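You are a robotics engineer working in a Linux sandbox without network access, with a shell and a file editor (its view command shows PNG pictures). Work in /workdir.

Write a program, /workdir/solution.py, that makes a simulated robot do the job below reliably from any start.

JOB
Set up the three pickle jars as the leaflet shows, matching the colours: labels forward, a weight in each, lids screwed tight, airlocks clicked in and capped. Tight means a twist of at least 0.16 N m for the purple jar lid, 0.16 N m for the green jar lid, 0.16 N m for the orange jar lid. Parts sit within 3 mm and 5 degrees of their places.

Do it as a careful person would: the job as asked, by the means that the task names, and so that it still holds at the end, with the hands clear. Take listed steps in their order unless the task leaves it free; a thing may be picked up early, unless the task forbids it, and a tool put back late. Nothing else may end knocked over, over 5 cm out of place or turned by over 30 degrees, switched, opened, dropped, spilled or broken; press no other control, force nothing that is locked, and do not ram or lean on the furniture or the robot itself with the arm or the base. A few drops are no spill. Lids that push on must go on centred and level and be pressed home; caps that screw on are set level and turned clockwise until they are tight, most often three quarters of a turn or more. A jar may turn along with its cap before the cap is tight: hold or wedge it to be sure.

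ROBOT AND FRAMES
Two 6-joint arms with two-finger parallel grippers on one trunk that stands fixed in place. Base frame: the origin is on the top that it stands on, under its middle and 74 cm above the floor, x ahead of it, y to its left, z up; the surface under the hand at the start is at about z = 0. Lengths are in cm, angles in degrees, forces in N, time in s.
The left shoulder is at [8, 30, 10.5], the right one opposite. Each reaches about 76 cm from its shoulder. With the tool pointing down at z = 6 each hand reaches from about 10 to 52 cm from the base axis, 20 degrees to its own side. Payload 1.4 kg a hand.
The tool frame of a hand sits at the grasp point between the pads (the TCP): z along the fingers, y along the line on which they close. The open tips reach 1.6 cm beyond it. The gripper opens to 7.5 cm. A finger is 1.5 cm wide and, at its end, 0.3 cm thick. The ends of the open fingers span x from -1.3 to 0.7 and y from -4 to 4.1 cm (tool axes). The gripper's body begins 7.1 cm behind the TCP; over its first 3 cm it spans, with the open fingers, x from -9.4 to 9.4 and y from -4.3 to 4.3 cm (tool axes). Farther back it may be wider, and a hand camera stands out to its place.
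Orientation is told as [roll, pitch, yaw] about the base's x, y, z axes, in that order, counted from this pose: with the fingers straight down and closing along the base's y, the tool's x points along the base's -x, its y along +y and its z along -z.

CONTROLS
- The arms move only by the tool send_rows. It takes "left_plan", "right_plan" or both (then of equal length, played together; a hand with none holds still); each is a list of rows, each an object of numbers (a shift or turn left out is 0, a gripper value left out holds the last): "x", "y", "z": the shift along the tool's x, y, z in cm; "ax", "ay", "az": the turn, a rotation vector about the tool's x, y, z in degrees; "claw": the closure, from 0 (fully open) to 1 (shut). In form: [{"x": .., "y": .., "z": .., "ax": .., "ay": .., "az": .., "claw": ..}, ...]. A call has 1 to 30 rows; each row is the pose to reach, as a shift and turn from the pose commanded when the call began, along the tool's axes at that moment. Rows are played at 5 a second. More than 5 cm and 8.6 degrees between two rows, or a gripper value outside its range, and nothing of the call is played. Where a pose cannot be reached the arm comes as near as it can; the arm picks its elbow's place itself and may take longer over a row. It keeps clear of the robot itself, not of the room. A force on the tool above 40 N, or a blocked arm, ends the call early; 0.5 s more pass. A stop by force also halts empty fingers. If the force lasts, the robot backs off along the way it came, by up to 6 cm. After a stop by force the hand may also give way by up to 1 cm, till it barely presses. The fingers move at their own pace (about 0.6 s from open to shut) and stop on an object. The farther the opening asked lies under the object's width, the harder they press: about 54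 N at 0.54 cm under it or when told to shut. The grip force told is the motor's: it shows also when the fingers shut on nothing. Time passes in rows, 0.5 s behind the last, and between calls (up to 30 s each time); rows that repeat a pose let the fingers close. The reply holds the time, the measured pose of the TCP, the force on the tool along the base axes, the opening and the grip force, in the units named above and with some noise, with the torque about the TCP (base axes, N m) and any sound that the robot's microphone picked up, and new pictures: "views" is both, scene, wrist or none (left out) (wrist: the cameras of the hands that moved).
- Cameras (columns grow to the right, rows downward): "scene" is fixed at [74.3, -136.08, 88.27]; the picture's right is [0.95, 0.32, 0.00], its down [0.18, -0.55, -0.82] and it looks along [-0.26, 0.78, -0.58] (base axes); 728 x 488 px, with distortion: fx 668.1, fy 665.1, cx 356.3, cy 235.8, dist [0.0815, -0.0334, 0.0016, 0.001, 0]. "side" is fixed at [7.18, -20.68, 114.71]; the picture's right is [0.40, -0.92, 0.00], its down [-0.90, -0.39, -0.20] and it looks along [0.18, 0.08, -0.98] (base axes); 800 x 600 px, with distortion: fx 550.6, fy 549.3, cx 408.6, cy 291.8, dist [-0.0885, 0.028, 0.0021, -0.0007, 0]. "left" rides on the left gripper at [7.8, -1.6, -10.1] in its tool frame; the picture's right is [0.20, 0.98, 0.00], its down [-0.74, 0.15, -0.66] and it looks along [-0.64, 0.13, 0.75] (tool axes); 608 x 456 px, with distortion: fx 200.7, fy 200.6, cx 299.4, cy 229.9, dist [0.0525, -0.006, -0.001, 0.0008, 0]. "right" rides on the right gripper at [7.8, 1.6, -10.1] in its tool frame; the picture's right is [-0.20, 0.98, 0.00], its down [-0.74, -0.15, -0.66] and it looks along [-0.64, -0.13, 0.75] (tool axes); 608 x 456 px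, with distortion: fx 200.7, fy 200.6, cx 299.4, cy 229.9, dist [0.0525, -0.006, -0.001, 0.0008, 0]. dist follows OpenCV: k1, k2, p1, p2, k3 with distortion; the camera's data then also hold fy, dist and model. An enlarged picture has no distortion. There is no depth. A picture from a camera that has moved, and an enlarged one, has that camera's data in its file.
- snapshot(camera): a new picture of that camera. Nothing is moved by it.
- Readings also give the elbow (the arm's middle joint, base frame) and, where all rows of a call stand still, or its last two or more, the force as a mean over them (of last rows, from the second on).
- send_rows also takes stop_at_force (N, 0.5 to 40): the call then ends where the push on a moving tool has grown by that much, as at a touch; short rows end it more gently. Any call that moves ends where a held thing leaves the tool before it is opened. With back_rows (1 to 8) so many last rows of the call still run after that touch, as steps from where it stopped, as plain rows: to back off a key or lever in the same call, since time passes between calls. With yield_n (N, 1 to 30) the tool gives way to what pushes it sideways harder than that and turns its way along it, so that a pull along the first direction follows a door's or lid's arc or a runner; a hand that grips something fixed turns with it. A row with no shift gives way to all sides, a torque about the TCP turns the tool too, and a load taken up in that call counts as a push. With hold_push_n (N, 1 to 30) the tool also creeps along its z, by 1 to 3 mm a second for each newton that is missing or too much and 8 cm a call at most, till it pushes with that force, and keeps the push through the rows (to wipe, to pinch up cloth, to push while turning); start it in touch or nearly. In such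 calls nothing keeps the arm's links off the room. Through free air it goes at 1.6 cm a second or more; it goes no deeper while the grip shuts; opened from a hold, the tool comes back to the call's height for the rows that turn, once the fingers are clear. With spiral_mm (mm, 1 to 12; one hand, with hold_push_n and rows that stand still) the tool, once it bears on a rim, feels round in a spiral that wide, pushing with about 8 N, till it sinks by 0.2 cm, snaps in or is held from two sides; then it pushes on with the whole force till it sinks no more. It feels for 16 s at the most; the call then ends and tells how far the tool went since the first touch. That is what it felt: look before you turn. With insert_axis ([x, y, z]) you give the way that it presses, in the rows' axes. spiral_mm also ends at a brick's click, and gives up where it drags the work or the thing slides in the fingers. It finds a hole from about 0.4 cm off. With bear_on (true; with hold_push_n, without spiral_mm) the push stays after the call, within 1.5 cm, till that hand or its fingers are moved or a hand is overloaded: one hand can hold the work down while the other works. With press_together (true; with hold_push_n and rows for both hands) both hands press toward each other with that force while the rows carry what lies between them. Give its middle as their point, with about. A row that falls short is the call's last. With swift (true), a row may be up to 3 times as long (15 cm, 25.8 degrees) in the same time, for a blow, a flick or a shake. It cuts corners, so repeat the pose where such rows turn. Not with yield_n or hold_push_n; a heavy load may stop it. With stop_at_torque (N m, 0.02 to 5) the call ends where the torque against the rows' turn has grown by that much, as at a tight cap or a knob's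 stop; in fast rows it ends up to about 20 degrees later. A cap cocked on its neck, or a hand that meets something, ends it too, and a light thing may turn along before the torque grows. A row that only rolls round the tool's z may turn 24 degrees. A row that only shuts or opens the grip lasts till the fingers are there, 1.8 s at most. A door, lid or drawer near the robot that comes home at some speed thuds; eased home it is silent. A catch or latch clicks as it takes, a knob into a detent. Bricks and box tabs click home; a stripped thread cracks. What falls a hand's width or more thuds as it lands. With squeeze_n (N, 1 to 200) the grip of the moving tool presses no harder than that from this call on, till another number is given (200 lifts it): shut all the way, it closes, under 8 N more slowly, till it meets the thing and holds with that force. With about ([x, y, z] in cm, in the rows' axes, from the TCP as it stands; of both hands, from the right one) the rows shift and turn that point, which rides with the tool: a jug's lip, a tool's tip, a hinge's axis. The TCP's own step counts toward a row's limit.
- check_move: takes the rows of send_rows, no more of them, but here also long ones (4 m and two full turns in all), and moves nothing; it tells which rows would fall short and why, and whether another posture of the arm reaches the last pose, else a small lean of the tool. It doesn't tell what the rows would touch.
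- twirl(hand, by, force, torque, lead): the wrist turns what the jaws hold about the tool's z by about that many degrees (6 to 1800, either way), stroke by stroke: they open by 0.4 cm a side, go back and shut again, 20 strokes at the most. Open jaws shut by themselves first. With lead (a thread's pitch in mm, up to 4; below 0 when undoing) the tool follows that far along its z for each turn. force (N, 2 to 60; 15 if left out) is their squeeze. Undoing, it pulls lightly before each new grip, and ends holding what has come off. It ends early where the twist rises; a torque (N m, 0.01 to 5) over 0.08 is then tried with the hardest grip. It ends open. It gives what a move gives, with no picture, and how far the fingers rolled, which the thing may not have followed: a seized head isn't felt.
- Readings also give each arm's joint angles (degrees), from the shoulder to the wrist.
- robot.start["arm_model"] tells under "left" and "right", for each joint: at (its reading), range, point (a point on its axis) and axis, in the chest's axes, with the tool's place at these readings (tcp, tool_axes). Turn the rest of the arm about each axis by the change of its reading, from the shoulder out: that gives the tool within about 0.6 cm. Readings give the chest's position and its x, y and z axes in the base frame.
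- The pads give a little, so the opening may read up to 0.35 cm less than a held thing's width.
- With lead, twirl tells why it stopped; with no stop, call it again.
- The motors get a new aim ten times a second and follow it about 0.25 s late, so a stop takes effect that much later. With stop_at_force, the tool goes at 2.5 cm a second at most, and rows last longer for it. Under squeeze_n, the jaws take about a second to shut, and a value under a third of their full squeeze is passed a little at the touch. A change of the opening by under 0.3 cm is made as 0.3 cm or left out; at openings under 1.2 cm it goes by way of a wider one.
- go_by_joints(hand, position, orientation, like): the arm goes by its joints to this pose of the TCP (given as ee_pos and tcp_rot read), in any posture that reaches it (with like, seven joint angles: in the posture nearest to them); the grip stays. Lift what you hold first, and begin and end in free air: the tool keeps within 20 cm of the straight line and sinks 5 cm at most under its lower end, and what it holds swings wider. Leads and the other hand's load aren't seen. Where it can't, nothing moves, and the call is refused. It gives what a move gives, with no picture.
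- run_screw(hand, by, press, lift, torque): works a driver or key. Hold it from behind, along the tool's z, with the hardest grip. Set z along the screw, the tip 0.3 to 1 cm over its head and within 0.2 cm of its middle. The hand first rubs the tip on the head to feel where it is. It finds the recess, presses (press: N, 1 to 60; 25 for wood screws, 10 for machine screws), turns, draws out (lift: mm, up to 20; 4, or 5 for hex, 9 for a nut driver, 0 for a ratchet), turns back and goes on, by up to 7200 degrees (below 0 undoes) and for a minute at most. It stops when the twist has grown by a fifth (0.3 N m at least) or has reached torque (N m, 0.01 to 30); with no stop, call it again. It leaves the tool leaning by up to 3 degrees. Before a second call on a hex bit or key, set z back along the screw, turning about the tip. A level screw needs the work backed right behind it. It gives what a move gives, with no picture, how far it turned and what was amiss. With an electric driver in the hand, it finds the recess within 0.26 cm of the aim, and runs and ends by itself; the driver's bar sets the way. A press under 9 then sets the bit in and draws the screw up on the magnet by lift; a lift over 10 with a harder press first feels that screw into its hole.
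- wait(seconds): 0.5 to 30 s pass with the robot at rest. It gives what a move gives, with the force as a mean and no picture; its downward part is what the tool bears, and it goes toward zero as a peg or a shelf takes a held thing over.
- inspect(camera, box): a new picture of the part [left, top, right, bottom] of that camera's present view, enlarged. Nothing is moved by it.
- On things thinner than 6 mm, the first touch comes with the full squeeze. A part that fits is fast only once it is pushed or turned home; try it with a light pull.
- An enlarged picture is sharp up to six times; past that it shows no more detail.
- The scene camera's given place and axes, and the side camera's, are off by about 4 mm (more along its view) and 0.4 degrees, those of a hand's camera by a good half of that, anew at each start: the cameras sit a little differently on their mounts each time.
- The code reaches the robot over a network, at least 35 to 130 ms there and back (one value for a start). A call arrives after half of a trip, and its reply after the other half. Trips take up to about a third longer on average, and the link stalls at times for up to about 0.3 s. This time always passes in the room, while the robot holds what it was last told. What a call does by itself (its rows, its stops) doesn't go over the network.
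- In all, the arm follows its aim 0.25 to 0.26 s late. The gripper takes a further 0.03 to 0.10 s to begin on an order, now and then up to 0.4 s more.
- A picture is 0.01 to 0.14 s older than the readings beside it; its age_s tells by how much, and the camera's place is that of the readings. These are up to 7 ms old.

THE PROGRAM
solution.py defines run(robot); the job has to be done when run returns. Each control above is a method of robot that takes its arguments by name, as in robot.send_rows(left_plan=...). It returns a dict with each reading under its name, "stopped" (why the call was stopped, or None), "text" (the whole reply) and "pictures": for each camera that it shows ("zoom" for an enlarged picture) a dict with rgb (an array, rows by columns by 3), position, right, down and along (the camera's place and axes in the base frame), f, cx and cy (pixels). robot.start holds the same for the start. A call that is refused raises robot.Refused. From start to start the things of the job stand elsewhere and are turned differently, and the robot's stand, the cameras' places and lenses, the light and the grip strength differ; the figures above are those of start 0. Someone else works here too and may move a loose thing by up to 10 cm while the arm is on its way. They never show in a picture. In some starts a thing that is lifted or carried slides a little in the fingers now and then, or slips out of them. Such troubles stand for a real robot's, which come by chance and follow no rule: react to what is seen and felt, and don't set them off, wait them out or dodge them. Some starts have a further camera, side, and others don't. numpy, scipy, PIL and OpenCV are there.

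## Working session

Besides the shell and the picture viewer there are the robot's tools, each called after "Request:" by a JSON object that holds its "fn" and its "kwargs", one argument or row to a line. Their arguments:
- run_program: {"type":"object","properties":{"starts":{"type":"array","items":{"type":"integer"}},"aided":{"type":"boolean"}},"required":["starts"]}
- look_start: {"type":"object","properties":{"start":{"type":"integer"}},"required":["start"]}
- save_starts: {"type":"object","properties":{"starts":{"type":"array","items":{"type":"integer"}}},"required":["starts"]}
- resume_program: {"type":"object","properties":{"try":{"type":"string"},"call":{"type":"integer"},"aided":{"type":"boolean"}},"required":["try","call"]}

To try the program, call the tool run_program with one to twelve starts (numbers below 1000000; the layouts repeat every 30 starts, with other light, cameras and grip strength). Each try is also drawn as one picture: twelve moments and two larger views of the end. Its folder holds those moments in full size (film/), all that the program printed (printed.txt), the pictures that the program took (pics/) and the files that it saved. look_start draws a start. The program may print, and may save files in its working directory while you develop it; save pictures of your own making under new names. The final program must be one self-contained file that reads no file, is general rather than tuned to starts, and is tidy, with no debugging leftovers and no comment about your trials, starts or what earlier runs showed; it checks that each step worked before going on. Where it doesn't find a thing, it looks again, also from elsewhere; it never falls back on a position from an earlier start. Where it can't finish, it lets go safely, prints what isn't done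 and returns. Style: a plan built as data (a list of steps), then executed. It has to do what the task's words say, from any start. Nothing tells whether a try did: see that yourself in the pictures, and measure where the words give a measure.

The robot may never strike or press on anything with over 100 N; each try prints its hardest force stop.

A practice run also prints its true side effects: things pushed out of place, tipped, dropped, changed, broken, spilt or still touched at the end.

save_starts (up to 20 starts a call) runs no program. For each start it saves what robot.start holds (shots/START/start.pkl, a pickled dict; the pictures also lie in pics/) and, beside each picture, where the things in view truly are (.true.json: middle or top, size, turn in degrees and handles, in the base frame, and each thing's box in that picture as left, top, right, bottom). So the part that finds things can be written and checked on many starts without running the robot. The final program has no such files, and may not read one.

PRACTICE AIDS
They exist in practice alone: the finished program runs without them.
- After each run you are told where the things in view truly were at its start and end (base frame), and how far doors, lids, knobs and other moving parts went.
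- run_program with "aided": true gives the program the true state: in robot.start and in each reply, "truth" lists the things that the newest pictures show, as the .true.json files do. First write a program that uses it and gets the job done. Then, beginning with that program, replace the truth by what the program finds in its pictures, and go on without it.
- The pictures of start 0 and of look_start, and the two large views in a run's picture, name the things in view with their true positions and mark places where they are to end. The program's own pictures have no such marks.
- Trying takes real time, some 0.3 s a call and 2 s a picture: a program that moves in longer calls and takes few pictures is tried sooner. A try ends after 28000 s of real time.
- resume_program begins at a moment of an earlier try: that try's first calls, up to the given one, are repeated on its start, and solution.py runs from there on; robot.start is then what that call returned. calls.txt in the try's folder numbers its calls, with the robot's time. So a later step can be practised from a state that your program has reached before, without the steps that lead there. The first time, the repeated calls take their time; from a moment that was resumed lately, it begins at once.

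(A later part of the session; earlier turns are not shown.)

```bash
cd /workdir && cat src/j_handling.py src/i_finder.py
```

```text
# ---------------------------------------------------------------- taking things up and bringing them somewhere

SQUEEZE = {'jar': 50, 'weight': 40, 'lid': 40, 'airlock': 40, 'cap': 20, 'stand': 40}
TIPPING = {'jar': 0, 'weight': 48, 'lid': 15, 'cap': 15}  # a lean from which a part safely drops onto its foot


class Handler(Finder):
    def __init__(self, robot):
        super().__init__(robot)
        self.under_way = []  # things for which others are being cleared away

    def among(self, things):
        """For each arm, the solids that it has to keep clear of among these things."""
        return {arm: self.solids(arm, things) for arm in self.arms.values()}

    def rests(self, thing, others, tilt=None):
        """Poses, by spot and yaw, amid the things and so on the table, at the spots where a thing has room."""
        amid = cv2.convexHull(np.float32([other.middle[:2] for other in self.things] + [base[:2] for base in BASES.values()]))
        spots = np.array([spot for spot in grid(np.arange(8, 70, 4), np.arange(-72, 72, 4))
                          if cv2.pointPolygonTest(amid, tuple(spot), True) > 0])
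        poses = resting(thing, spots, np.arange(0, 360, 30.0), tilt)
        room = room_round(thing, poses, ROBOT_SOLIDS + solids_of(others + self.homes))
        return poses[np.argsort(-room.max(1))[:max(12, (room.max(1) > 3.5).sum())]]

    def next_move(self, thing, goals, extras, others):
        """The next move that brings a thing nearer to one of the goals among these other things, or None."""
        return cheapest_move(thing, goals, extras, self.rests(thing, others), self.among(others))

    def bring(self, thing, goals, extras):
        """Take a thing up so that it can go to one of the goals. Returns the move that has begun."""
        for _ in range(30):
            self.review(thing)
            if thing.kind == 'jar' and not thing.upset:
                self.read_label(thing)
            move = self.next_move(thing, goals, extras, self.besides(thing))
            if move is None:
                self.get_at(thing, goals, extras)
            elif self.pick(thing, move):
                if move.final:
                    return move
                self.put_down(move.arm, move.end[None])
        raise Trouble(f'the {thing} could not be taken up')

    def shift(self, thing, goals, extras=0.0):
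        """Put a thing on the table at one of the goals."""
        move = self.bring(thing, goals, np.reshape(extras, (-1, 1)))
        self.put_down(move.arm, move.end[None])

    def approach(self, arm, thing, hover, opening):
        """Go to a pose over a thing and measure it. Returns its pose, or None if it lies otherwise than planned."""
        self.engage(arm)
        arm.set_opening(opening)
        self.travel(arm, hover)
        return self.sight(arm, thing, 1.0)

    def sight(self, arm, thing, doubt):
        """The pose of a thing under the hand, or None if it lies otherwise than was thought."""
        before = thing.pose @ frame(thing.shape.middle * Z)
        seen = self.measure(arm, thing, doubt)
        if seen is None:
            arm.shunned.append(arm.tool)
            self.lose(thing)
        change = between(before, thing.pose @ frame(thing.shape.middle * Z))
        if norm(change[:3]) < 1.0 and norm(change[3:]) < 6:
            return None if thing.labels.argmax() else seen
        thing.labels = 0.5 * thing.labels
        return None

    def take(self, arm, thing, pose, grasp, squeeze):
        """Come down on a thing that lies at this pose, and shut the fingers on it."""
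        arm.settle(moved(pose @ grasp, 0.5 * Z), 0.4)
        arm.settle(pose @ grasp, 0.15)
        arm.grip(thing, squeeze, width_for(thing, grasp))
        arm.held, arm.hold = thing, np.linalg.inv(arm.tool) @ pose
        arm.hold[1, 3] -= place(arm.hold @ grasp @ frame(Z))[1]
        arm.first_hold = arm.hold

    def pick(self, thing, move):
        """Take a thing and lift it. False if that has to be planned anew."""
        arm, rise = move.arm, rise_for(thing, move.grasp)
        thing.pose = move.start
        seen = self.approach(arm, thing, moved(move.tools[0], rise), opening_for(thing, move.grasp))
        if seen is None:
            return False
        with contextlib.suppress(Trouble):
            arm.settle(moved(seen @ move.grasp, rise), 0.2)
        seen = self.sight(arm, thing, 0.5)
        if seen is None:
            return False
        lying = thing.pose
        with arm.trying(lying @ move.grasp):
            self.take(arm, thing, seen, move.grasp, SQUEEZE[thing.kind])
        arm.withdraw(3 * Z)
        self.measure_held(arm)
        shift, turn = slide(arm.first_hold, arm.hold)
        if shift > 1.0 or turn > 12:
            if thing.points(lying)[:, 2].min() > RACK_TOP - 0.5:
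                self.set_aside(arm)
            else:
                self.touch_down(arm, lying)
        return arm.held is not None

    def easiest(self, arm, ends, extras=0.0):
        """Of these poses, the one to which the arm best brings its load as that sits in the fingers."""
        grasp = np.linalg.inv(arm.hold)
        tools, solids, opening = ends @ grasp, self.solids(arm), opening_for(arm.held, grasp)
        costs = extras + hardship(arm, tools, opening, solids, 0.1) + 0.3 * hardship(arm, moved(tools, 3 * Z), opening, solids, 0.1)
        if not np.isfinite(costs.min()):
            raise Askew(f'the {arm.held} sits too askew in the fingers')
        return ends[costs.argmin()]

    def carry(self, arm, ends, height, extras=0.0):
        """Bring the load to a height over the easiest of these poses, which is returned."""
        end = self.easiest(arm, ends, extras)
        self.travel(arm, moved(end @ np.linalg.inv(arm.hold), height * Z))
        self.measure_held(arm)
        return self.easiest(arm, end[None])

    def lower(self, arm, pose, height, tolerance):
        """Bring the load to a height over a pose close by."""
        arm.settle(moved(pose @ np.linalg.inv(arm.hold), height * Z), tolerance)

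    def let_go(self, arm):
        arm.check_load()
        thing = arm.held
        thing.pose, arm.held = arm.load, None
        arm.release(min(FULLY_OPEN, arm.opening + (0.75 if thing.kind == 'weight' else 1.65)))
        arm.withdraw(rise_for(thing, np.linalg.inv(arm.hold)))

    def put_down(self, arm, ends, extras=0.0):
        try:
            end = self.carry(arm, ends, 3, extras)
        except Askew:
            arm.hold = arm.first_hold
            end = self.easiest(arm, ends, extras)
            self.travel(arm, moved(end @ np.linalg.inv(arm.hold), 4 * Z))
        self.touch_down(arm, end)

    def touch_down(self, arm, end):
        """Lower the load until it rests on the table at about this pose, and let it go."""
        thing = arm.held
        with contextlib.suppress(Trouble):
            self.lower(arm, end, 0.7, 0.25)
        arm.check_load()
        arm.press(2)
        self.let_go(arm)
        tips = thing.kind in ROUND and 12 < lean(end) < 60
        thing.pose = frame(place(end) * [1, 1, 0]) if tips else end
        self.sight(arm, thing, 1.0)

    def set_aside(self, arm):
        """Put the load down at a free spot close by."""
        thing = arm.held
        rests = self.rests(thing, self.besides(thing)).reshape(-1, 4, 4)
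        room = room_round(thing, rests, self.solids(arm))
        self.put_down(arm, rests, np.where(room < 0.5, np.inf, 3 * ramp(room, 3.5, 0) + 0.03 * norm(place(rests) - place(arm.tool))))

    def set_upright(self):
        """Turn the parts that have fallen over back onto their feet; those on their heads by way of their sides."""
        for thing in self.things * 2:
            if thing.upset:
                tilt = 90 if lean(thing.pose) > 150 else TIPPING[thing.kind]
                rests = self.rests(thing, self.besides(thing), tilt).reshape(-1, 4, 4)
                self.shift(thing, rests, 0.03 * norm(place(rests) - thing.middle))

    def recover(self):
        """After trouble, get both hands empty and clear of things."""
        for arm in self.arms.values():
            arm.take(self.robot.wait(seconds=0.5))
            if arm.has_lost_load:
                self.forget(arm.held)
                arm.held = None
            elif arm.gripping and not arm.held and arm.opening > 0.5:
                arm.set_opening(arm.opening + 1.6)
            self.rise(arm)
            if arm.held:
                self.measure_held(arm)
                self.set_aside(arm)

    def get_at(self, thing, goals, extras):
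        """Drag a thing that cannot be taken up where it lies, or clear away something that is in the way."""
        ends = np.array([thing.middle, place(goals[0])])
        near = sorted((other for other in self.besides(thing, *self.under_way) if other.loose),
                      key=lambda other: min(solid.distance(ends).min() for solid in other.solids()))
        for away in [[]] + [[other] for other in near[:5]] + [near[:count] for count in (2, 3, 5, len(near))]:
            others = self.besides(thing, *away)
            action = away and self.next_move(thing, goals, extras, others) or cheapest_drag(thing, self.among(others))
            if action:
                return self.clear_for(thing, action, away) if away else self.drag(thing, action)
        self.forget(thing)
        raise Trouble(f'the {thing} is out of reach')

    def clear_for(self, thing, action, blockers):
        """Set aside the one of the blockers that is most in the way of an action."""
        arm, tools = action.arm, action.tools
        needed = np.concatenate([carried(tools, hand_balls(arm.hand, FULLY_OPEN)), arm_balls(arm.hand, backward(arm.hand, tools))], 1)
        needed = np.vstack([*needed, as_balls(thing.points())])
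        blocker = min(blockers, key=lambda other: clearance(needed, other.solids(), 20))
        rests = self.rests(blocker, self.besides(blocker)).reshape(-1, 4, 4)
        gaps = np.array([clearance(needed, blocker.solids(rest), 6) for rest in rests])
        if blocker.kind == 'stand':
            gaps[rests[:, :3, 0] @ self.homes[0].pose[:3, 0] < 0.2] = 0
        self.under_way.append(thing)
        try:
            self.shift(blocker, rests, np.where(gaps < 2, np.inf, 6 - gaps + 0.03 * norm(place(rests) - blocker.middle)))
        finally:
            self.under_way.pop()

    def drag(self, thing, drag):
        arm = drag.arm
        seen = self.approach(arm, thing, drag.tools[1], 0)
        if seen is None:
            return
        hook = moved(drag.hook, thing.middle * [1, 1, 0] + (place(seen) - place(thing.pose)))
        arm.settle(moved(hook, 0.6 * Z), 0.3)
        arm.press(2)
        arm.move(moved(arm.tool, drag.pull), 0.3, **arm.pushing(2))
        arm.withdraw(4 * Z)
        for pose in moved(thing.pose, np.outer((1, 0.5, 0), drag.gain)):
            thing.pose = pose
            if self.measure(arm, thing, 1.5) is not None:
                return
        self.lose(thing)




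# ---------------------------------------------------------------- finding the things

# A weight may pass for a cap, but no cap for a weight; so the weight is tried first.
WANTED = [(kind, colour) for kind in ('lid', 'airlock', 'jar') for colour in COLOURS] + 3 * [('weight', None), ('cap', None)]
# The sets of pieces that tell a part from others of its colour, and how well one set and the whole have to fit.
TELLING = {'jar': ([[0, 1, 2]], 0.36), 'weight': ([[1]], 0.42), 'lid': ([[2], [3]], 0.45),
           'airlock': ([[0, 1, 2, 3]], 0.4), 'cap': ([[1], [2]], 0.48)}


def table_spots(step):
    """Spots of the table's plane about as far out as the arms reach."""
    spots = grid(np.arange(-4, 95, step), np.arange(-115, 115, step), (0,))
    return spots[np.min([norm(spots - base) for base in BASES.values()], 0) < 88]


def spots_round(middle, reach, step):
    return middle * [1, 1, 0] + grid(*2 * [np.arange(-reach, reach + 0.01, step)], (0,))


class Finder(Bench):
    def __init__(self, robot):
        super().__init__(robot)
        self.cameras = [FixedCamera(robot, name) for name in ('side', 'scene') if name in robot.start['pictures']]
        self.pockets = {}  # each colour's x along the rack
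        self.homes = []  # the stand as it was first seen, if it has been
        self.lost = []  # things as they were last thought to be, before they were dropped or found to be gone
        self.riding = []  # the airlock that counts as a part of its lid while the jar is being opened again

    def missing(self):
        known = collections.Counter((thing.kind, thing.colour) for thing in self.things + self.riding)
        return list(collections.Counter(WANTED) - known)

    def seat(self, kind, colour):
        return self.calibration.rack() @ frame([self.pockets[colour], 0, SHAPES[kind].seat])

    def is_over(self, point, colour, reach):
        """Whether a point lies within this reach of a pocket's axis."""
        return norm((point - place(self.seat('jar', colour)))[:2]) < reach

    def fitted(self, kind, colour):
        return next((thing for thing in self.find(kind) if thing.pocket == colour), None)

    def was_lost(self, kind):
        """Whether a part of this kind has gone astray, so that it may lie anyhow."""
        return kind in PARTS and any(old.kind == kind for old in self.lost)

    def on_table(self, kind, spots, tilts=None):
        """The poses in which a thing may lie at those of the spots that are free; once lost, on top of the rack too."""
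        if self.was_lost(kind):
            over_rack = (np.abs(to_local(self.calibration.rack(), spots))[:, :2] < (15, 4.5)).all(1)
            spots = spots + np.outer(over_rack, RACK_TOP * Z)
        taken = ROBOT_SOLIDS + self.bounds + solids_of(self.things)
        return spread(stances(kind, tilts), spots[clearance(as_balls(spots[:, None] + Z), taken, 2.0) > 0.8])

    def places(self, kind):
        """The poses among which a thing is sought."""
        spots, rack = table_spots({'rack': 2, 'leaflet': 3, 'stand': 1.5}.get(kind, 0.8)), place(self.calibration.rack())
        if kind == 'rack':
            return spread(stances(kind), spots[(spots[:, 0] > 10) & (norm(spots) < 80)])
        poses = self.on_table(kind, spots[norm(spots - rack) < 70])
        if kind == 'leaflet':
            return poses[(norm(place(poses) - rack) > 20) & ((unit(place(poses) - rack) * poses[:, :3, 1]).sum(1) > 0.75)]
        return poses

    def seek_large(self, kind, eyes):
        """Find the rack, the leaflet or the stand. True if it is known now."""
        if self.find(kind):
            return True
        thing = Thing(kind, None, np.eye(4))
        fits = [locate(self.view(eye, thing), thing, self.places(kind), 8, 5 if kind == 'leaflet' else 3) for eye in eyes]
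        found = best_of(found for found in fits if found and found.quality > SEEN[kind] + 0.1 and found.in_sight > 0.45)
        if not found:
            return False
        thing.pose = found.pose
        self.things.append(thing)
        if kind == 'rack':
            self.calibration.state[-3:] = *place(thing.pose)[:2], bearing(thing.pose[:3, 0])
        elif kind == 'stand':
            self.homes = self.homes or [Thing(kind, None, thing.pose)]
            thing.pose = swung(thing.pose, 180 * (thing.pose[:3, 0] @ self.homes[0].pose[:3, 0] < 0))
        return True

    def identify(self, eye, colour, spot):
        """Enlarge a spot. Returns the part of this colour (None: white) that it shows most likely, and the merit of that."""
        view = self.view(eye, Thing('cap', None, frame(spot)), spot + grid((-4.5, 4.5), (-4.5, 4.5), (0, 9 if colour else 2)))
        choices = [(None, -1)]
        for kind in dict.fromkeys(kind for kind, wanted in WANTED if wanted == colour):
            for tilt in SHAPES[kind].tilts[:None if self.was_lost(kind) else 1]:
                thing = Thing(kind, colour, frame(spot))
                found = self.locate_near(view, thing, spot, tilt)
                if found and found.in_sight > 0.45:
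                    thing.pose = moved(found.pose, max(0, -thing.points(found.pose)[:, 2].min()) * Z)
                    if kind == 'jar':
                        note_labels(view, thing, found)
                    choices.append((thing, self.merit(thing, found)))
            if max(merit for _, merit in choices) > 0.05:
                break
        return max(choices, key=lambda choice: choice[1])

    def let_downs(self, thing):
        """How often a part like this has been thought to lie here, and was then missed."""
        return sum(old.kind == thing.kind and norm(old.middle - thing.middle) < 2 and old.upset == thing.upset for old in self.lost)

    def merit(self, thing, found):
        """How convincing a fit of a part is: above 0 if it will do."""
        pieces, least = TELLING[thing.kind]
        merit = (found.quality + np.take(found.by_piece, pieces).mean(1).max()) / 2 - least - 0.1 * thing.upset
        return min(merit, merit * ramp(found.in_sight, 0.4, 0.75)) - 0.06 * self.let_downs(thing)

    def pocket_spots(self):
        """The middles of the pockets that are thought to be empty."""
        spots = apply(self.calibration.rack(), np.outer(POCKETS, X))
        return [spot for spot in spots if all(norm((thing.middle - spot)[:2]) > 2.5 for thing in self.things if thing.kind in PARTS)]

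    def locate_near(self, view, thing, spot, tilt):
        """The best fit of a part that rests near a spot, on the table or in the pocket there; or None."""
        count = 3 if thing.kind in ROUND and tilt % 180 == 0 else 6
        pocket = next((pocket for pocket in self.pocket_spots() if norm(pocket - spot) < 2.5), None)
        outside = None
        if pocket is None or self.was_lost(thing.kind):
            outside = locate(view, thing, self.on_table(thing.kind, spots_round(spot, 4, 0.4), [tilt]), count, 1.0)
        if pocket is None:
            return outside
        poses = stances(thing.kind, (0, 25, 50, 180) if thing.kind == 'airlock' else [tilt])
        poses = spread(poses, spots_round(pocket, 0.5 if thing.kind == 'jar' else 2.5, 0.5) + POCKET_FLOOR * Z)
        on_tip = frame(spots_round(pocket, 1.3, 1.3) + POCKET_FLOOR * Z) if thing.kind == 'airlock' else ()
        return best_of([outside, locate(view, thing, poses, count, 1.0), *(fit_resting(view, thing, pose, 0.6) for pose in on_tip)])

    def candidates(self, eye):
        """Give the parts, with their merits, that this eye sees where one of the missing ones may be."""
        tried = []
        for kind, colour in self.missing():
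            if (kind, colour) not in self.missing():
                continue
            sought = Thing(kind, colour, np.eye(4))
            view = self.view(eye, sought)
            if colour is None:
                view.screens += [thing.points() for thing in self.find('stand') + ([] if self.was_lost(kind) else self.find('rack'))]
            poses = likely_poses(view, sought, self.places(kind), 3 if colour else 8, 5)
            pockets = [spot for spot in self.pocket_spots() if view.shows(view.pixel(spot)) and eye in self.cameras]
            for spot in [place(pose @ frame(sought.shape.middle * Z)) * [1, 1, 0] for pose in poses] + pockets:
                if (kind, colour) in self.missing() and not any(old == colour and norm(at - spot) < 2.5 for old, at in tried):
                    tried.append((colour, spot))
                    yield self.identify(eye, colour, spot)

    def is_new(self, thing):
        """Whether a part is one of the missing ones, and at a free place."""
        others = self.bounds + solids_of(self.besides(*self.find('rack')))
        return (thing.kind, thing.colour) in self.missing() and clearance(as_balls(thing.middle), others) > 0.5

    def lies_oddly(self, thing):
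        """Whether a part has fallen over, or onto the rack."""
        return thing.upset or self.was_lost(thing.kind) and thing.points()[:, 2].min() > POCKET_FLOOR / 2

    def seek_parts(self, eyes, checked):
        """Find those of the missing parts that these eyes see; go closer to doubtful ones, and note the spots checked."""
        doubtful = []
        for eye in eyes:
            for thing, merit in self.candidates(eye):
                if merit > 0.12 and self.is_new(thing) and not self.lies_oddly(thing):
                    self.things.append(thing)
                elif merit > -0.1:
                    doubtful.append((thing, merit))
        for thing, merit in sorted(doubtful, key=lambda choice: -choice[1]):
            spot = thing.middle * [1, 1, 0]
            looks = sum(norm(spot - old) < 2.5 for old in checked)
            if self.is_new(thing) and looks < (3 if merit > -0.03 else 1):
                checked.append(spot)
                self.allow_for_missing()
                with contextlib.suppress(Trouble):
                    arm = self.arm_for(spot)
                    self.engage(arm)
                    self.face(arm, thing.middle, 14, bearing(spot - BASES[arm.hand]) + (0, 70, -70)[looks], 15)
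                    thing, merit = self.identify(arm, thing.colour, spot)
                if merit > 0 and self.is_new(thing):
                    self.things.append(thing)

    def allow_for_missing(self):
        """Keep the arms above the parts that may be anywhere."""
        height = max(({'jar': 9.6, 'airlock': 7.6}.get(kind, 2.5) for kind, _ in self.missing()), default=0)
        self.unseen = [block(200, 200, 0, height)] if height else []

    def eyes(self):
        return self.cameras + [arm for arm in self.arms.values() if arm.calibrated]

    def poses_to_search_from(self):
        """Move the arms to one pose after another, and give the eyes that have a new view each time."""
        yield self.eyes()
        for hand, outward in itertools.product(('right', 'left'), (-15, -45, PARKING)):
            with contextlib.suppress(Trouble):
                self.rise(self.arms[hand])
                self.park(self.arms[hand], outward)
                yield self.eyes()
        for arm in (self.arms['right'], self.arms['left']):
            for distance, heading in itertools.product((45, 22, 65), range(-60, 91, 30)):
                spot = BASES[arm.hand] * [1, 1, 0] + distance * spin(Z, heading if arm.hand == 'right' else -heading)[:3, 0]
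                if clearance(as_balls(spot + Z), self.walls + solids_of(self.find('leaflet'))) > 3:
                    with contextlib.suppress(Trouble):
                        self.engage(arm)
                        self.face(arm, spot, 22, tilt=10)
                        yield [arm]

    def search(self):
        """Look from ever new places until no part is missing."""
        checked = []
        for eyes in self.poses_to_search_from():
            self.seek_large('stand', eyes)
            self.seek_parts(eyes, checked)
            self.allow_for_missing()
            if not self.missing():
                return self.fence_in()
        self.unseen = []
        raise NotFound('not found: ' + ', '.join(str(Thing(*wanted, None)) for wanted in self.missing()))

    def find_parts(self):
        """Find all parts, and settle the bounds of the work round them."""
        self.search()
        self.bounds = self.walls

    def forget(self, thing):
        self.things.remove(thing)
        self.lost.append(thing)

    def lose(self, thing):
        self.forget(thing)
        raise Trouble(f'the {thing} is no longer where it was')

    def review(self, *exempt):
        """Check with the fixed cameras that the loose things are where they were."""
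        unchecked = [thing for thing in self.besides(*exempt) if thing.loose and not self.let_downs(thing)]
        for camera in self.cameras:
            view = camera.look() if unchecked else None
            for thing in unchecked[:]:
                view.screens = self.screens(thing)
                if view.shows(view.pixel(thing.points())).all() and view.hides(thing.points()).mean() < 0.1:
                    poses = spread(thing.pose[None], spots_round(0 * Z, 0.8, 0.4))
                    if contrasts(view, likeness(view, thing), thing.kind, poses).max() > 0.2:
                        unchecked.remove(thing)
                    elif all(self.measure(eye, thing) is None for eye in self.cameras):
                        self.lose(thing)

    def read_label(self, jar):
        """Turn a jar's frame so that its label is in front."""
        def sure():
            return np.ptp(np.sort(jar.labels)[-2:]) > 0.6

        for camera in self.cameras:
            if not sure():
                self.measure(camera, jar, 0.5)
        arm = self.arm_for(jar.middle)
        azimuths = bearing(jar.pose[:3, 1]) + 90 * np.arange(4)
        for face in np.argsort(np.abs(wrapped(azimuths - bearing(jar.middle - BASES[arm.hand])))):
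            if not sure() and jar.labels[face] > -0.7:
                with contextlib.suppress(Trouble):
                    self.engage(arm)
                    self.face(arm, jar.middle, 10, azimuths[face], 25)
                    self.measure(arm, jar)
        face = np.argmax(jar.labels)
        jar.pose, jar.labels = jar.pose @ FACES[face], np.roll(jar.labels, -face)

    def align(self, camera):
        """Correct a fixed camera's pose, so that it sees the rack where the arm does."""
        rack, = self.find('rack')
        view = self.view(camera, rack, rack.points() + 3 * np.sign(rack.points() - rack.middle))
        leeway = freedom(rack.pose, place(camera.pose), camera.pose[:3, :3], [0.6, 0.6, 0.7], [0.4] * 3)
        found = fit(view, rack, rack.pose, leeway, search_reaches(3 * view.focal[0] / view.depth(rack.middle)))
        if found.quality > SEEN['rack'] and found.in_sight > 0.3:
            camera.pose = rack.pose @ np.linalg.inv(found.pose) @ camera.pose

    def read_rack(self):
        """Turn the rack's frame so that its labels are in front, and tell the pockets by their colours."""
        rack, = self.find('rack')
        leaflet, = self.find('leaflet')
        labels = np.zeros((2, 3, 3))
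        likelier = 180 * ((leaflet.middle - rack.middle) @ rack.pose[:3, 1] < 0)
        for along, side in itertools.product((0, -8, 8), (likelier, likelier + 180)):
            with contextlib.suppress(Trouble):
                arm = self.arm_for(place(rack.pose @ spin(Z, side) @ frame(-40 * Y)))
                self.engage(arm)
                self.face(arm, place(rack.pose @ spin(Z, side) @ frame([along, -4.5, 1])), 12, bearing(rack.pose[:3, 1]) + side)
                seen = self.sight_rack(arm)
                labels += rack_labels(self.view(arm, rack), rack.pose if seen is None else seen)
            labelled = labels[..., :2].max(1).sum(1)  # by purple and green alone, as bare wood may pass for orange
            face = labelled.argmax()
            (best, order), (second, _), *_ = sorted(
                ((labels[face, range(3), order].sum(), order) for order in itertools.permutations(range(3))), reverse=True)
            if min(np.ptp(labelled), best - second) > 0.2:
                self.calibration.state[-1] += 180 * face
                rack.pose = self.calibration.rack()
                self.pockets = {COLOURS[colour]: x for colour, x in zip(order, POCKETS)}
                return
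        raise Trouble("the rack's labels cannot be made out")

    def survey(self):
        """Find the rack and the leaflet, and learn the errors of the right arm and the fixed cameras."""
        self.things, self.bounds, self.unseen = [], [], [block(200, 200, 0, 9.6)]
        for outward in (None, PARKING, -15, -45):
            for arm in self.arms.values() if outward else ():
                with contextlib.suppress(Trouble):
                    self.park(arm, outward)
            if self.seek_large('rack', self.cameras) and any(
                    self.seek_large('leaflet', eyes) for eyes in (self.cameras, self.arms.values())):
                break
        else:
            raise Trouble('the rack and the leaflet are not both in sight')
        self.fence_in()
        self.park(self.arms['left'])
        self.calibrate(self.arms['right'])
        self.park(self.arms['right'])
        for camera in self.cameras:
            self.align(camera)
```

```bash
cd /workdir && cat src/a_geometry.py src/b_robot.py src/c_things.py
```

```text
"""Set up three pickle jars in their rack: jars, weights, lids, airlocks, caps.

Lengths are in cm and angles in degrees. A pose is a 4 x 4 matrix in the base
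frame; most functions also take stacks of poses.
"""
import collections
import contextlib
import functools
import itertools
import math
from dataclasses import dataclass, field, replace

import cv2
import numpy as np
from scipy.spatial import ConvexHull
from scipy.spatial.transform import Rotation

X, Y, Z = np.eye(3)


class Trouble(Exception):
    """A step did not go as it should; the text says how."""


class NotFound(Trouble):
    """A whole search has not turned up all the parts."""


class Slipped(Trouble):
    """The fingers have lost their load."""


class Askew(Trouble):
    """The arm cannot make up for the way its load sits in the fingers."""


# ---------------------------------------------------------------- geometry

def norm(vector):
    return np.linalg.norm(vector, axis=-1)


def unit(vector):
    return vector / np.maximum(norm(vector), 1e-9)[..., None]


def ramp(value, zero, one):
    return np.clip((value - zero) / (one - zero), 0, 1)


def grid(*axes):
    """All combinations of the axes' values, one to a row."""
    return np.stack(np.meshgrid(*axes, indexing='ij'), -1).reshape(-1, len(axes)).astype(float)


def frame(position=(0, 0, 0), turn=(0, 0, 0)):
    """The pose with this position and rotation vector."""
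    position, turn = np.broadcast_arrays(np.asarray(position, float), np.asarray(turn, float))
    pose = np.zeros(turn.shape[:-1] + (4, 4))
    matrix = Rotation.from_rotvec(np.radians(turn).reshape(-1, 3)).as_matrix()
    pose[..., :3, :3] = matrix.reshape(turn.shape + (3,))
    pose[..., :3, 3] = position
    pose[..., 3, 3] = 1
    return pose


def spin(axis, angle):
    return frame(turn=np.multiply.outer(angle, axis))


def place(pose):
    return pose[..., :3, 3]


def turn_of(pose):
    turn = Rotation.from_matrix(pose[..., :3, :3].reshape(-1, 3, 3)).as_rotvec(degrees=True)
    return turn.reshape(pose.shape[:-2] + (3,))


def between(start, end):
    """Shift and turn from one pose to another, in the first one's axes."""
    step = np.linalg.inv(start) @ end
    return np.concatenate([place(step), turn_of(step)], -1)


def apply(pose, points):
    return points @ np.swapaxes(pose[..., :3, :3], -1, -2) + place(pose)[..., None, :]


def to_local(pose, points):
    return (points - place(pose)) @ pose[:3, :3]


def moved(pose, shift):
    return frame(shift) @ pose


def turned(pose, turn, about):
    """The pose turned by a rotation vector of the base frame about a point."""
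    return frame(about, turn) @ frame(-np.asarray(about)) @ pose


def swung(pose, angles):
    """The pose turned about the vertical through its origin."""
    return turned(pose, np.multiply.outer(angles, Z), place(pose))


def lean(pose):
    """The angle between the pose's z and the vertical."""
    return np.degrees(np.arccos(np.clip(pose[..., 2, 2], -1, 1)))


def bearing(vector):
    return np.degrees(np.arctan2(vector[..., 1], vector[..., 0]))


def wrapped(angle):
    return (angle + 180) % 360 - 180


def line(start, end, step=1.5, turn_step=5):
    """Poses along the straight way from start (left out) to end."""
    way = between(start, end)
    count = max(1, math.ceil(max(norm(way[:3]) / step, norm(way[3:]) / turn_step)))
    part = np.arange(1, count + 1)[:, None] / count
    return start @ frame(part * way[:3], part * way[3:])


@dataclass
class Solid:
    """An obstacle: a box whose edges along z are rounded, at most to a cylinder."""
    pose: np.ndarray
    half: np.ndarray
    rounding: float = 0.0

    def at(self, pose):
        return Solid(pose @ self.pose, self.half, self.rounding)

    def distance(self, points):
        out = np.abs(to_local(self.pose, points)) - self.half
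        side = norm(np.maximum(out[..., :2] + self.rounding, 0)) - self.rounding
        return np.hypot(np.maximum(side, 0), np.maximum(out[..., 2], 0))

    def points(self):
        """Points all over its walls."""
        around = np.linspace(0, 2 * np.pi, 16, endpoint=False) + np.pi / 16
        ways = np.c_[np.cos(around), np.sin(around)]
        rim = np.sign(ways) * (self.half[:2] - self.rounding) + self.rounding * ways
        levels = np.linspace(-self.half[2], self.half[2], 2 + int(self.half[2]))
        return apply(self.pose, np.vstack([np.c_[rim, np.full(16, z)] for z in levels]))


def block(half_x, half_y, low, high, rounding=0.0):
    return Solid(frame([0, 0, (low + high) / 2]), np.array([half_x, half_y, (high - low) / 2]), rounding)


def drum(radius, low, high):
    return block(radius, radius, low, high, radius)


def clearance(balls, solids, enough=4.0):
    """The least gap between each set of balls (x, y, z, radius) and the solids."""
    flat = balls.reshape(-1, 4)
    gap = np.full(len(flat), float(enough))
    low, high = (flat[:, :3] - flat[:, 3:]).T.copy(), (flat[:, :3] + flat[:, 3:]).T.copy()
    for solid in solids:
        middle, size = place(solid.pose), np.abs(solid.pose[:3, :3]) @ solid.half + enough
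        near = np.flatnonzero((low[0] < middle[0] + size[0]) & (high[0] > middle[0] - size[0])
                              & (low[1] < middle[1] + size[1]) & (high[1] > middle[1] - size[1])
                              & (low[2] < middle[2] + size[2]))
        if len(near):
            gap[near] = np.minimum(gap[near], solid.distance(flat[near, :3]) - flat[near, 3])
    return gap.reshape(balls.shape[:-1]).min(-1)


# ---------------------------------------------------------------- the robot's build

SHOULDER, UPPER_ARM, FOREARM, WRIST, HAND, TCP_OFFSET, ELBOW_BEND = 2.0, 26.4, 25.22, 7.4, 16.62, 4.4, 13.78
BASES = {'left': np.array([6, 30, 10.5]), 'right': np.array([6, -30, 10.5])}
JOINT_LOW = np.array([-148, -40, ELBOW_BEND + 15, -88, -80, -118])  # a straighter elbow makes the arm sway
JOINT_HIGH = np.array([148, 118, 175, 88, 80, 118])
JOINT_GIVE = np.array([0.15, 0.15, 0.2, 4.8, 4.4, 4.4])  # degrees per N m
FULLY_OPEN = 7.5
FINGERS_DOWN = spin(Y, 180)

# Balls (x, y, z, radius) that cover upper arm, forearm and wrist, each in its link's frame.
LINK_BALLS = [np.array([(0, 0, z, 4.5) for z in (16, 21)] + [(0, 0, UPPER_ARM, 5.5)]),
              np.array([(0, 0, z, 3.8) for z in (6, 11, 16, 21, FOREARM)]),
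              np.array([(-4, 0, 3, 3.6), (-6, 0, WRIST, 3.7), (-2, 0, WRIST, 3.6)])]
# The same for the gripper's motor, rails, camera stalk and camera, in the tool frame.
BODY_BALLS = np.array([(-4.4, 0, z, 3.2) for z in (-11, -14, -17)] + [(-8.4, 0, -10.3, 2.0)]
                      + [(x, y, -8.2, 1.1) for x in (-8.9, -6, -3.2, -0.4) for y in (-3.5, -1.2, 1.2, 3.5)]
                      + [(x, 0, -12, 1.0) for x in (0, 2, 4, 6)])
CAMERA_BALLS = {'left': (8.6, -1.7, -11, 1.7), 'right': (8.6, 1.7, -11, 1.7)}
# Cuts through a finger: z, the x of its sloped edge, its thickness. Its straight edge is at x = 0.7.
FINGER_CUTS = np.array([(1.6, -0.75, 0.3), (0.6, -1.7, 0.4), (-0.4, -2.6, 0.55), (-1.4, -3.5, 0.65),
                        (-2.6, -4.6, 1.1), (-3.8, -5.7, 1.6), (-4.8, -7.8, 2.0), (-5.9, -9.8, 2.4),
                        (-7.2, -9.8, 2.4)])


def facing(azimuth, tilt, roll=0):
    """The tool's orientation with level pads and the fingers tilted from straight down toward an azimuth."""
    return spin(Z, azimuth) @ spin(-Y, tilt) @ FINGERS_DOWN @ spin(Z, roll)


def links(hand, joints):
    """The poses of upper arm, forearm, wrist and tool."""
    q = np.moveaxis(joints, -1, 0)[..., None]
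    upper = frame(BASES[hand], q[0] * Z) @ frame(SHOULDER * X, q[1] * Y)
    fore = upper @ frame(UPPER_ARM * Z, (q[2] - ELBOW_BEND) * Y)
    wrist = fore @ frame(FOREARM * Z, (q[3] + ELBOW_BEND) * Y)
    tool = wrist @ frame(WRIST * Z, q[4] * X) @ spin(Z, q[5][..., 0]) @ frame([TCP_OFFSET, 0, HAND])
    return upper, fore, wrist, tool


def forward(hand, joints):
    return links(hand, joints)[-1]


def backward(hand, tool, straightest=ELBOW_BEND):
    """The joint angles for a tool pose; a pose that is too far is drawn in toward the shoulder."""
    centre = place(tool) - tool[..., :3, :3] @ [TCP_OFFSET, 0, HAND] - BASES[hand]
    heading = bearing(centre)
    axes = spin(-Z, heading) @ tool
    side = np.arcsin(np.clip(-axes[..., 1, 2], -1, 1))
    pitch = np.arctan2(axes[..., 0, 2], axes[..., 2, 2]) % (2 * np.pi)
    roll = np.arctan2(axes[..., 1, 0], axes[..., 1, 1])
    out = norm(centre[..., :2]) - SHOULDER - WRIST * np.sin(pitch)
    up = centre[..., 2] - WRIST * np.cos(pitch)
    stretch = (out ** 2 + up ** 2 - UPPER_ARM ** 2 - FOREARM ** 2) / (2 * UPPER_ARM * FOREARM)
    bend = np.arccos(np.clip(stretch, -1, math.cos(math.radians(straightest - ELBOW_BEND))))
    shoulder = np.arctan2(out, up) - np.arctan2(FOREARM * np.sin(bend), UPPER_ARM + FOREARM * np.cos(bend))
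    joints = np.degrees(np.stack([np.radians(heading), shoulder, bend, pitch - shoulder - bend, side, roll], -1))
    return joints + [0, 0, ELBOW_BEND, -ELBOW_BEND, 0, 0]


def strained(hand, joints, force):
    """The pose to command so that the soft joints stay where they are while the fingertips exert a force."""
    tips = place(forward(hand, joints + np.vstack([np.zeros(6), 1e-3 * np.eye(6)])) @ frame(Z))
    levers = (tips[1:] - tips[0]) / math.radians(1e-3) / 100
    return forward(hand, joints + JOINT_GIVE * (levers @ force))


def finger_points(opening):
    """Points on the two fingers, in the tool frame."""
    one = np.array([(x, opening / 2 + y, z) for z, edge, thick in FINGER_CUTS
                    for x, y in ((0.7, 0), (0.7, thick), (edge, 0), (edge, thick), (edge / 2, thick))])
    return one, one * [1, -1, 1]


def hand_balls(hand, opening):
    fingers = np.vstack(finger_points(opening))
    return np.vstack([np.c_[fingers, np.zeros(len(fingers))], BODY_BALLS, CAMERA_BALLS[hand]])


def carried(pose, balls):
    points = apply(pose, balls[:, :3])
    return np.concatenate([points, np.broadcast_to(balls[:, 3:], points.shape[:-1] + (1,))], -1)


def arm_balls(hand, joints):
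    return np.concatenate([carried(*pair) for pair in zip(links(hand, joints), LINK_BALLS)], -2)


# The mast, which leans back, and the arms' pedestals with their plates.
ROBOT_SOLIDS = [drum(4.8, 0, 6), drum(3.2, 0, 90), drum(2.2, 0, 62).at(frame(6 * Z, -18 * Y))] + [
    solid.at(frame(base * [1, 1, 0])) for base in BASES.values() for solid in (drum(5.2, 0, 14), block(3.8, 10.2, 0, 1.2))]


def joint_errors(joints, errors):
    """How far the joints truly stand from their readings: an offset each, and a sag under the arm's weight."""
    q = np.radians(np.moveaxis(joints, -1, 0))
    pitch = q[1] + q[2] + q[3]
    hand = np.sin(pitch) * (0.6 + 0.4 * np.cos(q[4]))
    elbow = np.sin(q[1] + q[2] - math.radians(ELBOW_BEND)) + 0.3 * hand
    none = np.zeros_like(pitch)
    loads = np.stack([none, np.sin(q[1]) + 0.6 * elbow - 1, elbow - 1, hand, np.cos(pitch) * np.sin(q[4]),
                      np.sin(pitch) * np.sin(q[5])], -1)
    return errors[..., :6] + errors[..., 6:12] * loads


# The spread of these errors, and of the shift and turn of the hand's camera on its mount.
ERROR_SPREAD = [0.7, 0.7, 0.9, 2.8, 2.8, 2.8] + [0.01, 0.5, 0.8, 1.2, 0.8, 0.6] + [0.28] * 3 + [0.25] * 3


# ---------------------------------------------------------------- the things

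COLOURS = ('purple', 'green', 'orange')
PARTS = ('jar', 'weight', 'lid', 'airlock', 'cap')
ROUND = ('weight', 'lid', 'cap')
POCKETS = (-10.0, 0.0, 10.0)
POCKET_FLOOR, RACK_TOP = 0.8, 2.5


def rings(*cuts):
    """Points on circles (radius, z) about the z axis."""
    around = np.linspace(0, 2 * np.pi, 48, endpoint=False)
    return np.vstack([np.c_[r * np.cos(around), r * np.sin(around), np.full(48, z)] for r, z in cuts])


def slab(xs, ys, zs):
    """Points along the long edges of a box."""
    return grid(np.linspace(*xs, 16), ys, zs)


def rounded_square(half, rounding, zs):
    return np.vstack([rings(*((rounding, z) for z in zs)) + corner
                      for corner in grid((-1, 1), (-1, 1), (0,)) * (half - rounding)])


@dataclass
class Shape:
    """A kind of thing. Its origin is the middle of its foot (an airlock's tip), with z up when it is fitted."""
    solids: list  # what it fills
    pieces: list  # convex pieces whose outlines show in a picture: (points, how the inside looks)
    middle: float = 0.0  # z of its middle
    grip_z: float = 0.0  # z at which the fingers take it
    grip_width: float = 0.0
    seat: float = 0.0  # z of its origin over the table when it is fitted
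    entry: float = 0.0  # how far above its seat it begins to go in
    period: float = 1.0  # the least turn about z after which its outline is the same
    tilts: tuple = (0,)  # the leans at which it can rest on the table, the usual one first
    steepest: float = -20.0  # the least tilt of a hand that takes it
    rise: float = 4.0  # how far the fingers go up from there to be clear of it


LABEL = grid((-1.85, 1.85), (-2.8,), (3.22, 4.96))  # the white field on a jar's front
FACES = spin(Z, np.arange(0, 360, 90))
BOARD = frame([0, -9.5, 0], [-29, 0, 0])
SHAPES = {
    'jar': Shape([block(2.8, 2.8, 0, 7.2, 0.5), drum(2.8, 0, 7.2), drum(2.55, 7.2, 9.4)],
                 [(rounded_square(2.6, 0.7, (0.3, 6.35)), 'pickles'), (rounded_square(2.8, 0.75, (0, 6.8)), 'glass'),
                  (rings((2.5, 7.6), (2.5, 9.4)), 'glass'), *((label, 'label') for label in apply(FACES, LABEL))],
                 4.0, 4.8, 5.6, POCKET_FLOOR, 1.7, period=90, tilts=(0, 90), rise=7),
    'weight': Shape([drum(1.9, 0, 0.9), drum(0.8, 0.9, 2.45)],
                    [(rings((1.75, 0), (1.9, 0.15), (1.9, 0.75), (1.75, 0.9)), 'pale'),
                     (rings((0.78, 2.0), (0.8, 2.2), (0.62, 2.45)), 'knob')],
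                    1.0, 2.0, 1.6, 7.2, 3.0, tilts=(0, 127), steepest=5, rise=4.5),
    'lid': Shape([drum(2.95, 0, 1.8), drum(1.0, 1.8, 2.4)],
                 [(rings((2.94, 0), (2.95, 1.83)), 'paint'), (rings((2.95, 1.83)), 'top'),
                  (rings((0.99, 1.83), (0.97, 2.4)), 'dark'), (rings((2.62, 0)), 'cavity')],
                 1.2, 1.35, 5.8, 8.8, 1.4, tilts=(0, 90, 180)),
    'airlock': Shape([drum(0.45, 0, 0.9), drum(0.9, 0.9, 1.7), drum(1.5, 1.7, 6.7)],
                     [(rings((0.28, 0), (0.42, 0.35), (0.42, 0.72)), 'plastic'), (rings((0.78, 0.9), (0.78, 1.5)), 'plastic'),
                      (rings((0.78, 1.5), (1.48, 2.3), (1.48, 3.1)), 'plastic'), (rings((0.8, 3.1), (0.8, 5.4)), 'plastic'),
                      (rings((1.48, 4.55), (1.48, 4.7)), 'thin plastic'), (rings((1.48, 3.1), (1.48, 6.7)), 'glass')],
                     3.35, 4.2, 2.96, 10.3, 0.9, tilts=(90,), rise=4.5),
    'cap': Shape([drum(1.9, 0, 1.6)],
                 [(rings((1.88, 0), (1.88, 1.5), (1.8, 1.6)), 'pale'), (rings((1.82, 1.58)), 'bright'),
                  (rings((1.6, 0)), 'cavity')], 0.8, 1.35, 3.76, 15.7, 1.3, tilts=(0, 90, 180)),
    'rack': Shape([block(15, 4.5, 0, RACK_TOP), block(17.5, 1.3, 0, 0.3), block(16.8, 0.5, 0, 0.5)],
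                  [(slab((-15, 15), (side * 2.9, side * 4.5), (0, RACK_TOP)), 'wood') for side in (-1, 1)]
                  + [(slab((-14.8, 14.8), (-3, 3), (0, RACK_TOP)), 'wood')]
                  + [(slab((x - 3.08, x + 3.08), (-3.08, 3.08), (RACK_TOP,)), 'hollow') for x in POCKETS],
                  1.2, period=180),
    'stand': Shape([block(9.5, 2.2, 0, 1.8), *(drum(2.2, 0, 1.8).at(frame(x * X)) for x in range(-6, 7, 3))],
                   [(slab((-9.5, 9.5), (-2.2, 2.2), (0, 1.8)), 'wood')], 0.9, 1.35, 4.4, period=180),
    'leaflet': Shape([Solid(BOARD @ frame([0, 5, 15]), np.array([21, 5, 15.5]))],
                     [(apply(BOARD, slab((-21, 21), (0,), (0, 30.4))), 'bright')], 13.0, period=360),
}
GROMMET = frame((SHAPES['airlock'].seat - SHAPES['lid'].seat) * Z)
# A lid that takes its airlock along. Only a tilted hand has room for that between its fingers.
TOPPED_LID = replace(SHAPES['lid'], steepest=30, rise=8.3,
                     solids=SHAPES['lid'].solids + [solid.at(GROMMET) for solid in SHAPES['airlock'].solids],
                     pieces=SHAPES['lid'].pieces + [(apply(GROMMET, points), look) for points, look in SHAPES['airlock'].pieces[2:]])


@dataclass(eq=False)
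class Thing:
    kind: str
    colour: str
    pose: np.ndarray
    pocket: str = None  # the colour of the jar that it has been fitted to
    labels: np.ndarray = field(default_factory=lambda: np.zeros(4))  # the evidence for a label on each of a jar's faces
    turned: float = 0.0  # how far a lid has been screwed on
    clicked: bool = False
    topped: bool = False  # whether a lid takes its airlock along

    def __str__(self):
        return f'{self.colour or ""} {self.kind}'.strip()

    @property
    def shape(self):
        return TOPPED_LID if self.topped else SHAPES[self.kind]

    @property
    def middle(self):
        return place(self.pose) + self.shape.middle * self.pose[:3, 2]

    @property
    def loose(self):
        return self.kind in (*PARTS, 'stand') and not self.pocket

    @property
    def upset(self):
        return self.kind != 'airlock' and lean(self.pose) > 60

    def solids(self, pose=None):
        return [solid.at(self.pose if pose is None else pose) for solid in self.shape.solids]

    def points(self, pose=None):
        return np.vstack([solid.points() for solid in self.solids(pose)])


def stance(kind, tilt):
    """The pose of a thing that leans so on the table, with its middle over the origin."""
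    shape = SHAPES[kind]
    pose = spin(Y, -tilt) @ frame(-shape.middle * Z)
    return moved(pose, -min(apply(pose, points)[:, 2].min() for points, _ in shape.pieces) * Z)


def solids_of(things):
    return [solid for thing in things for solid in thing.solids()]
```

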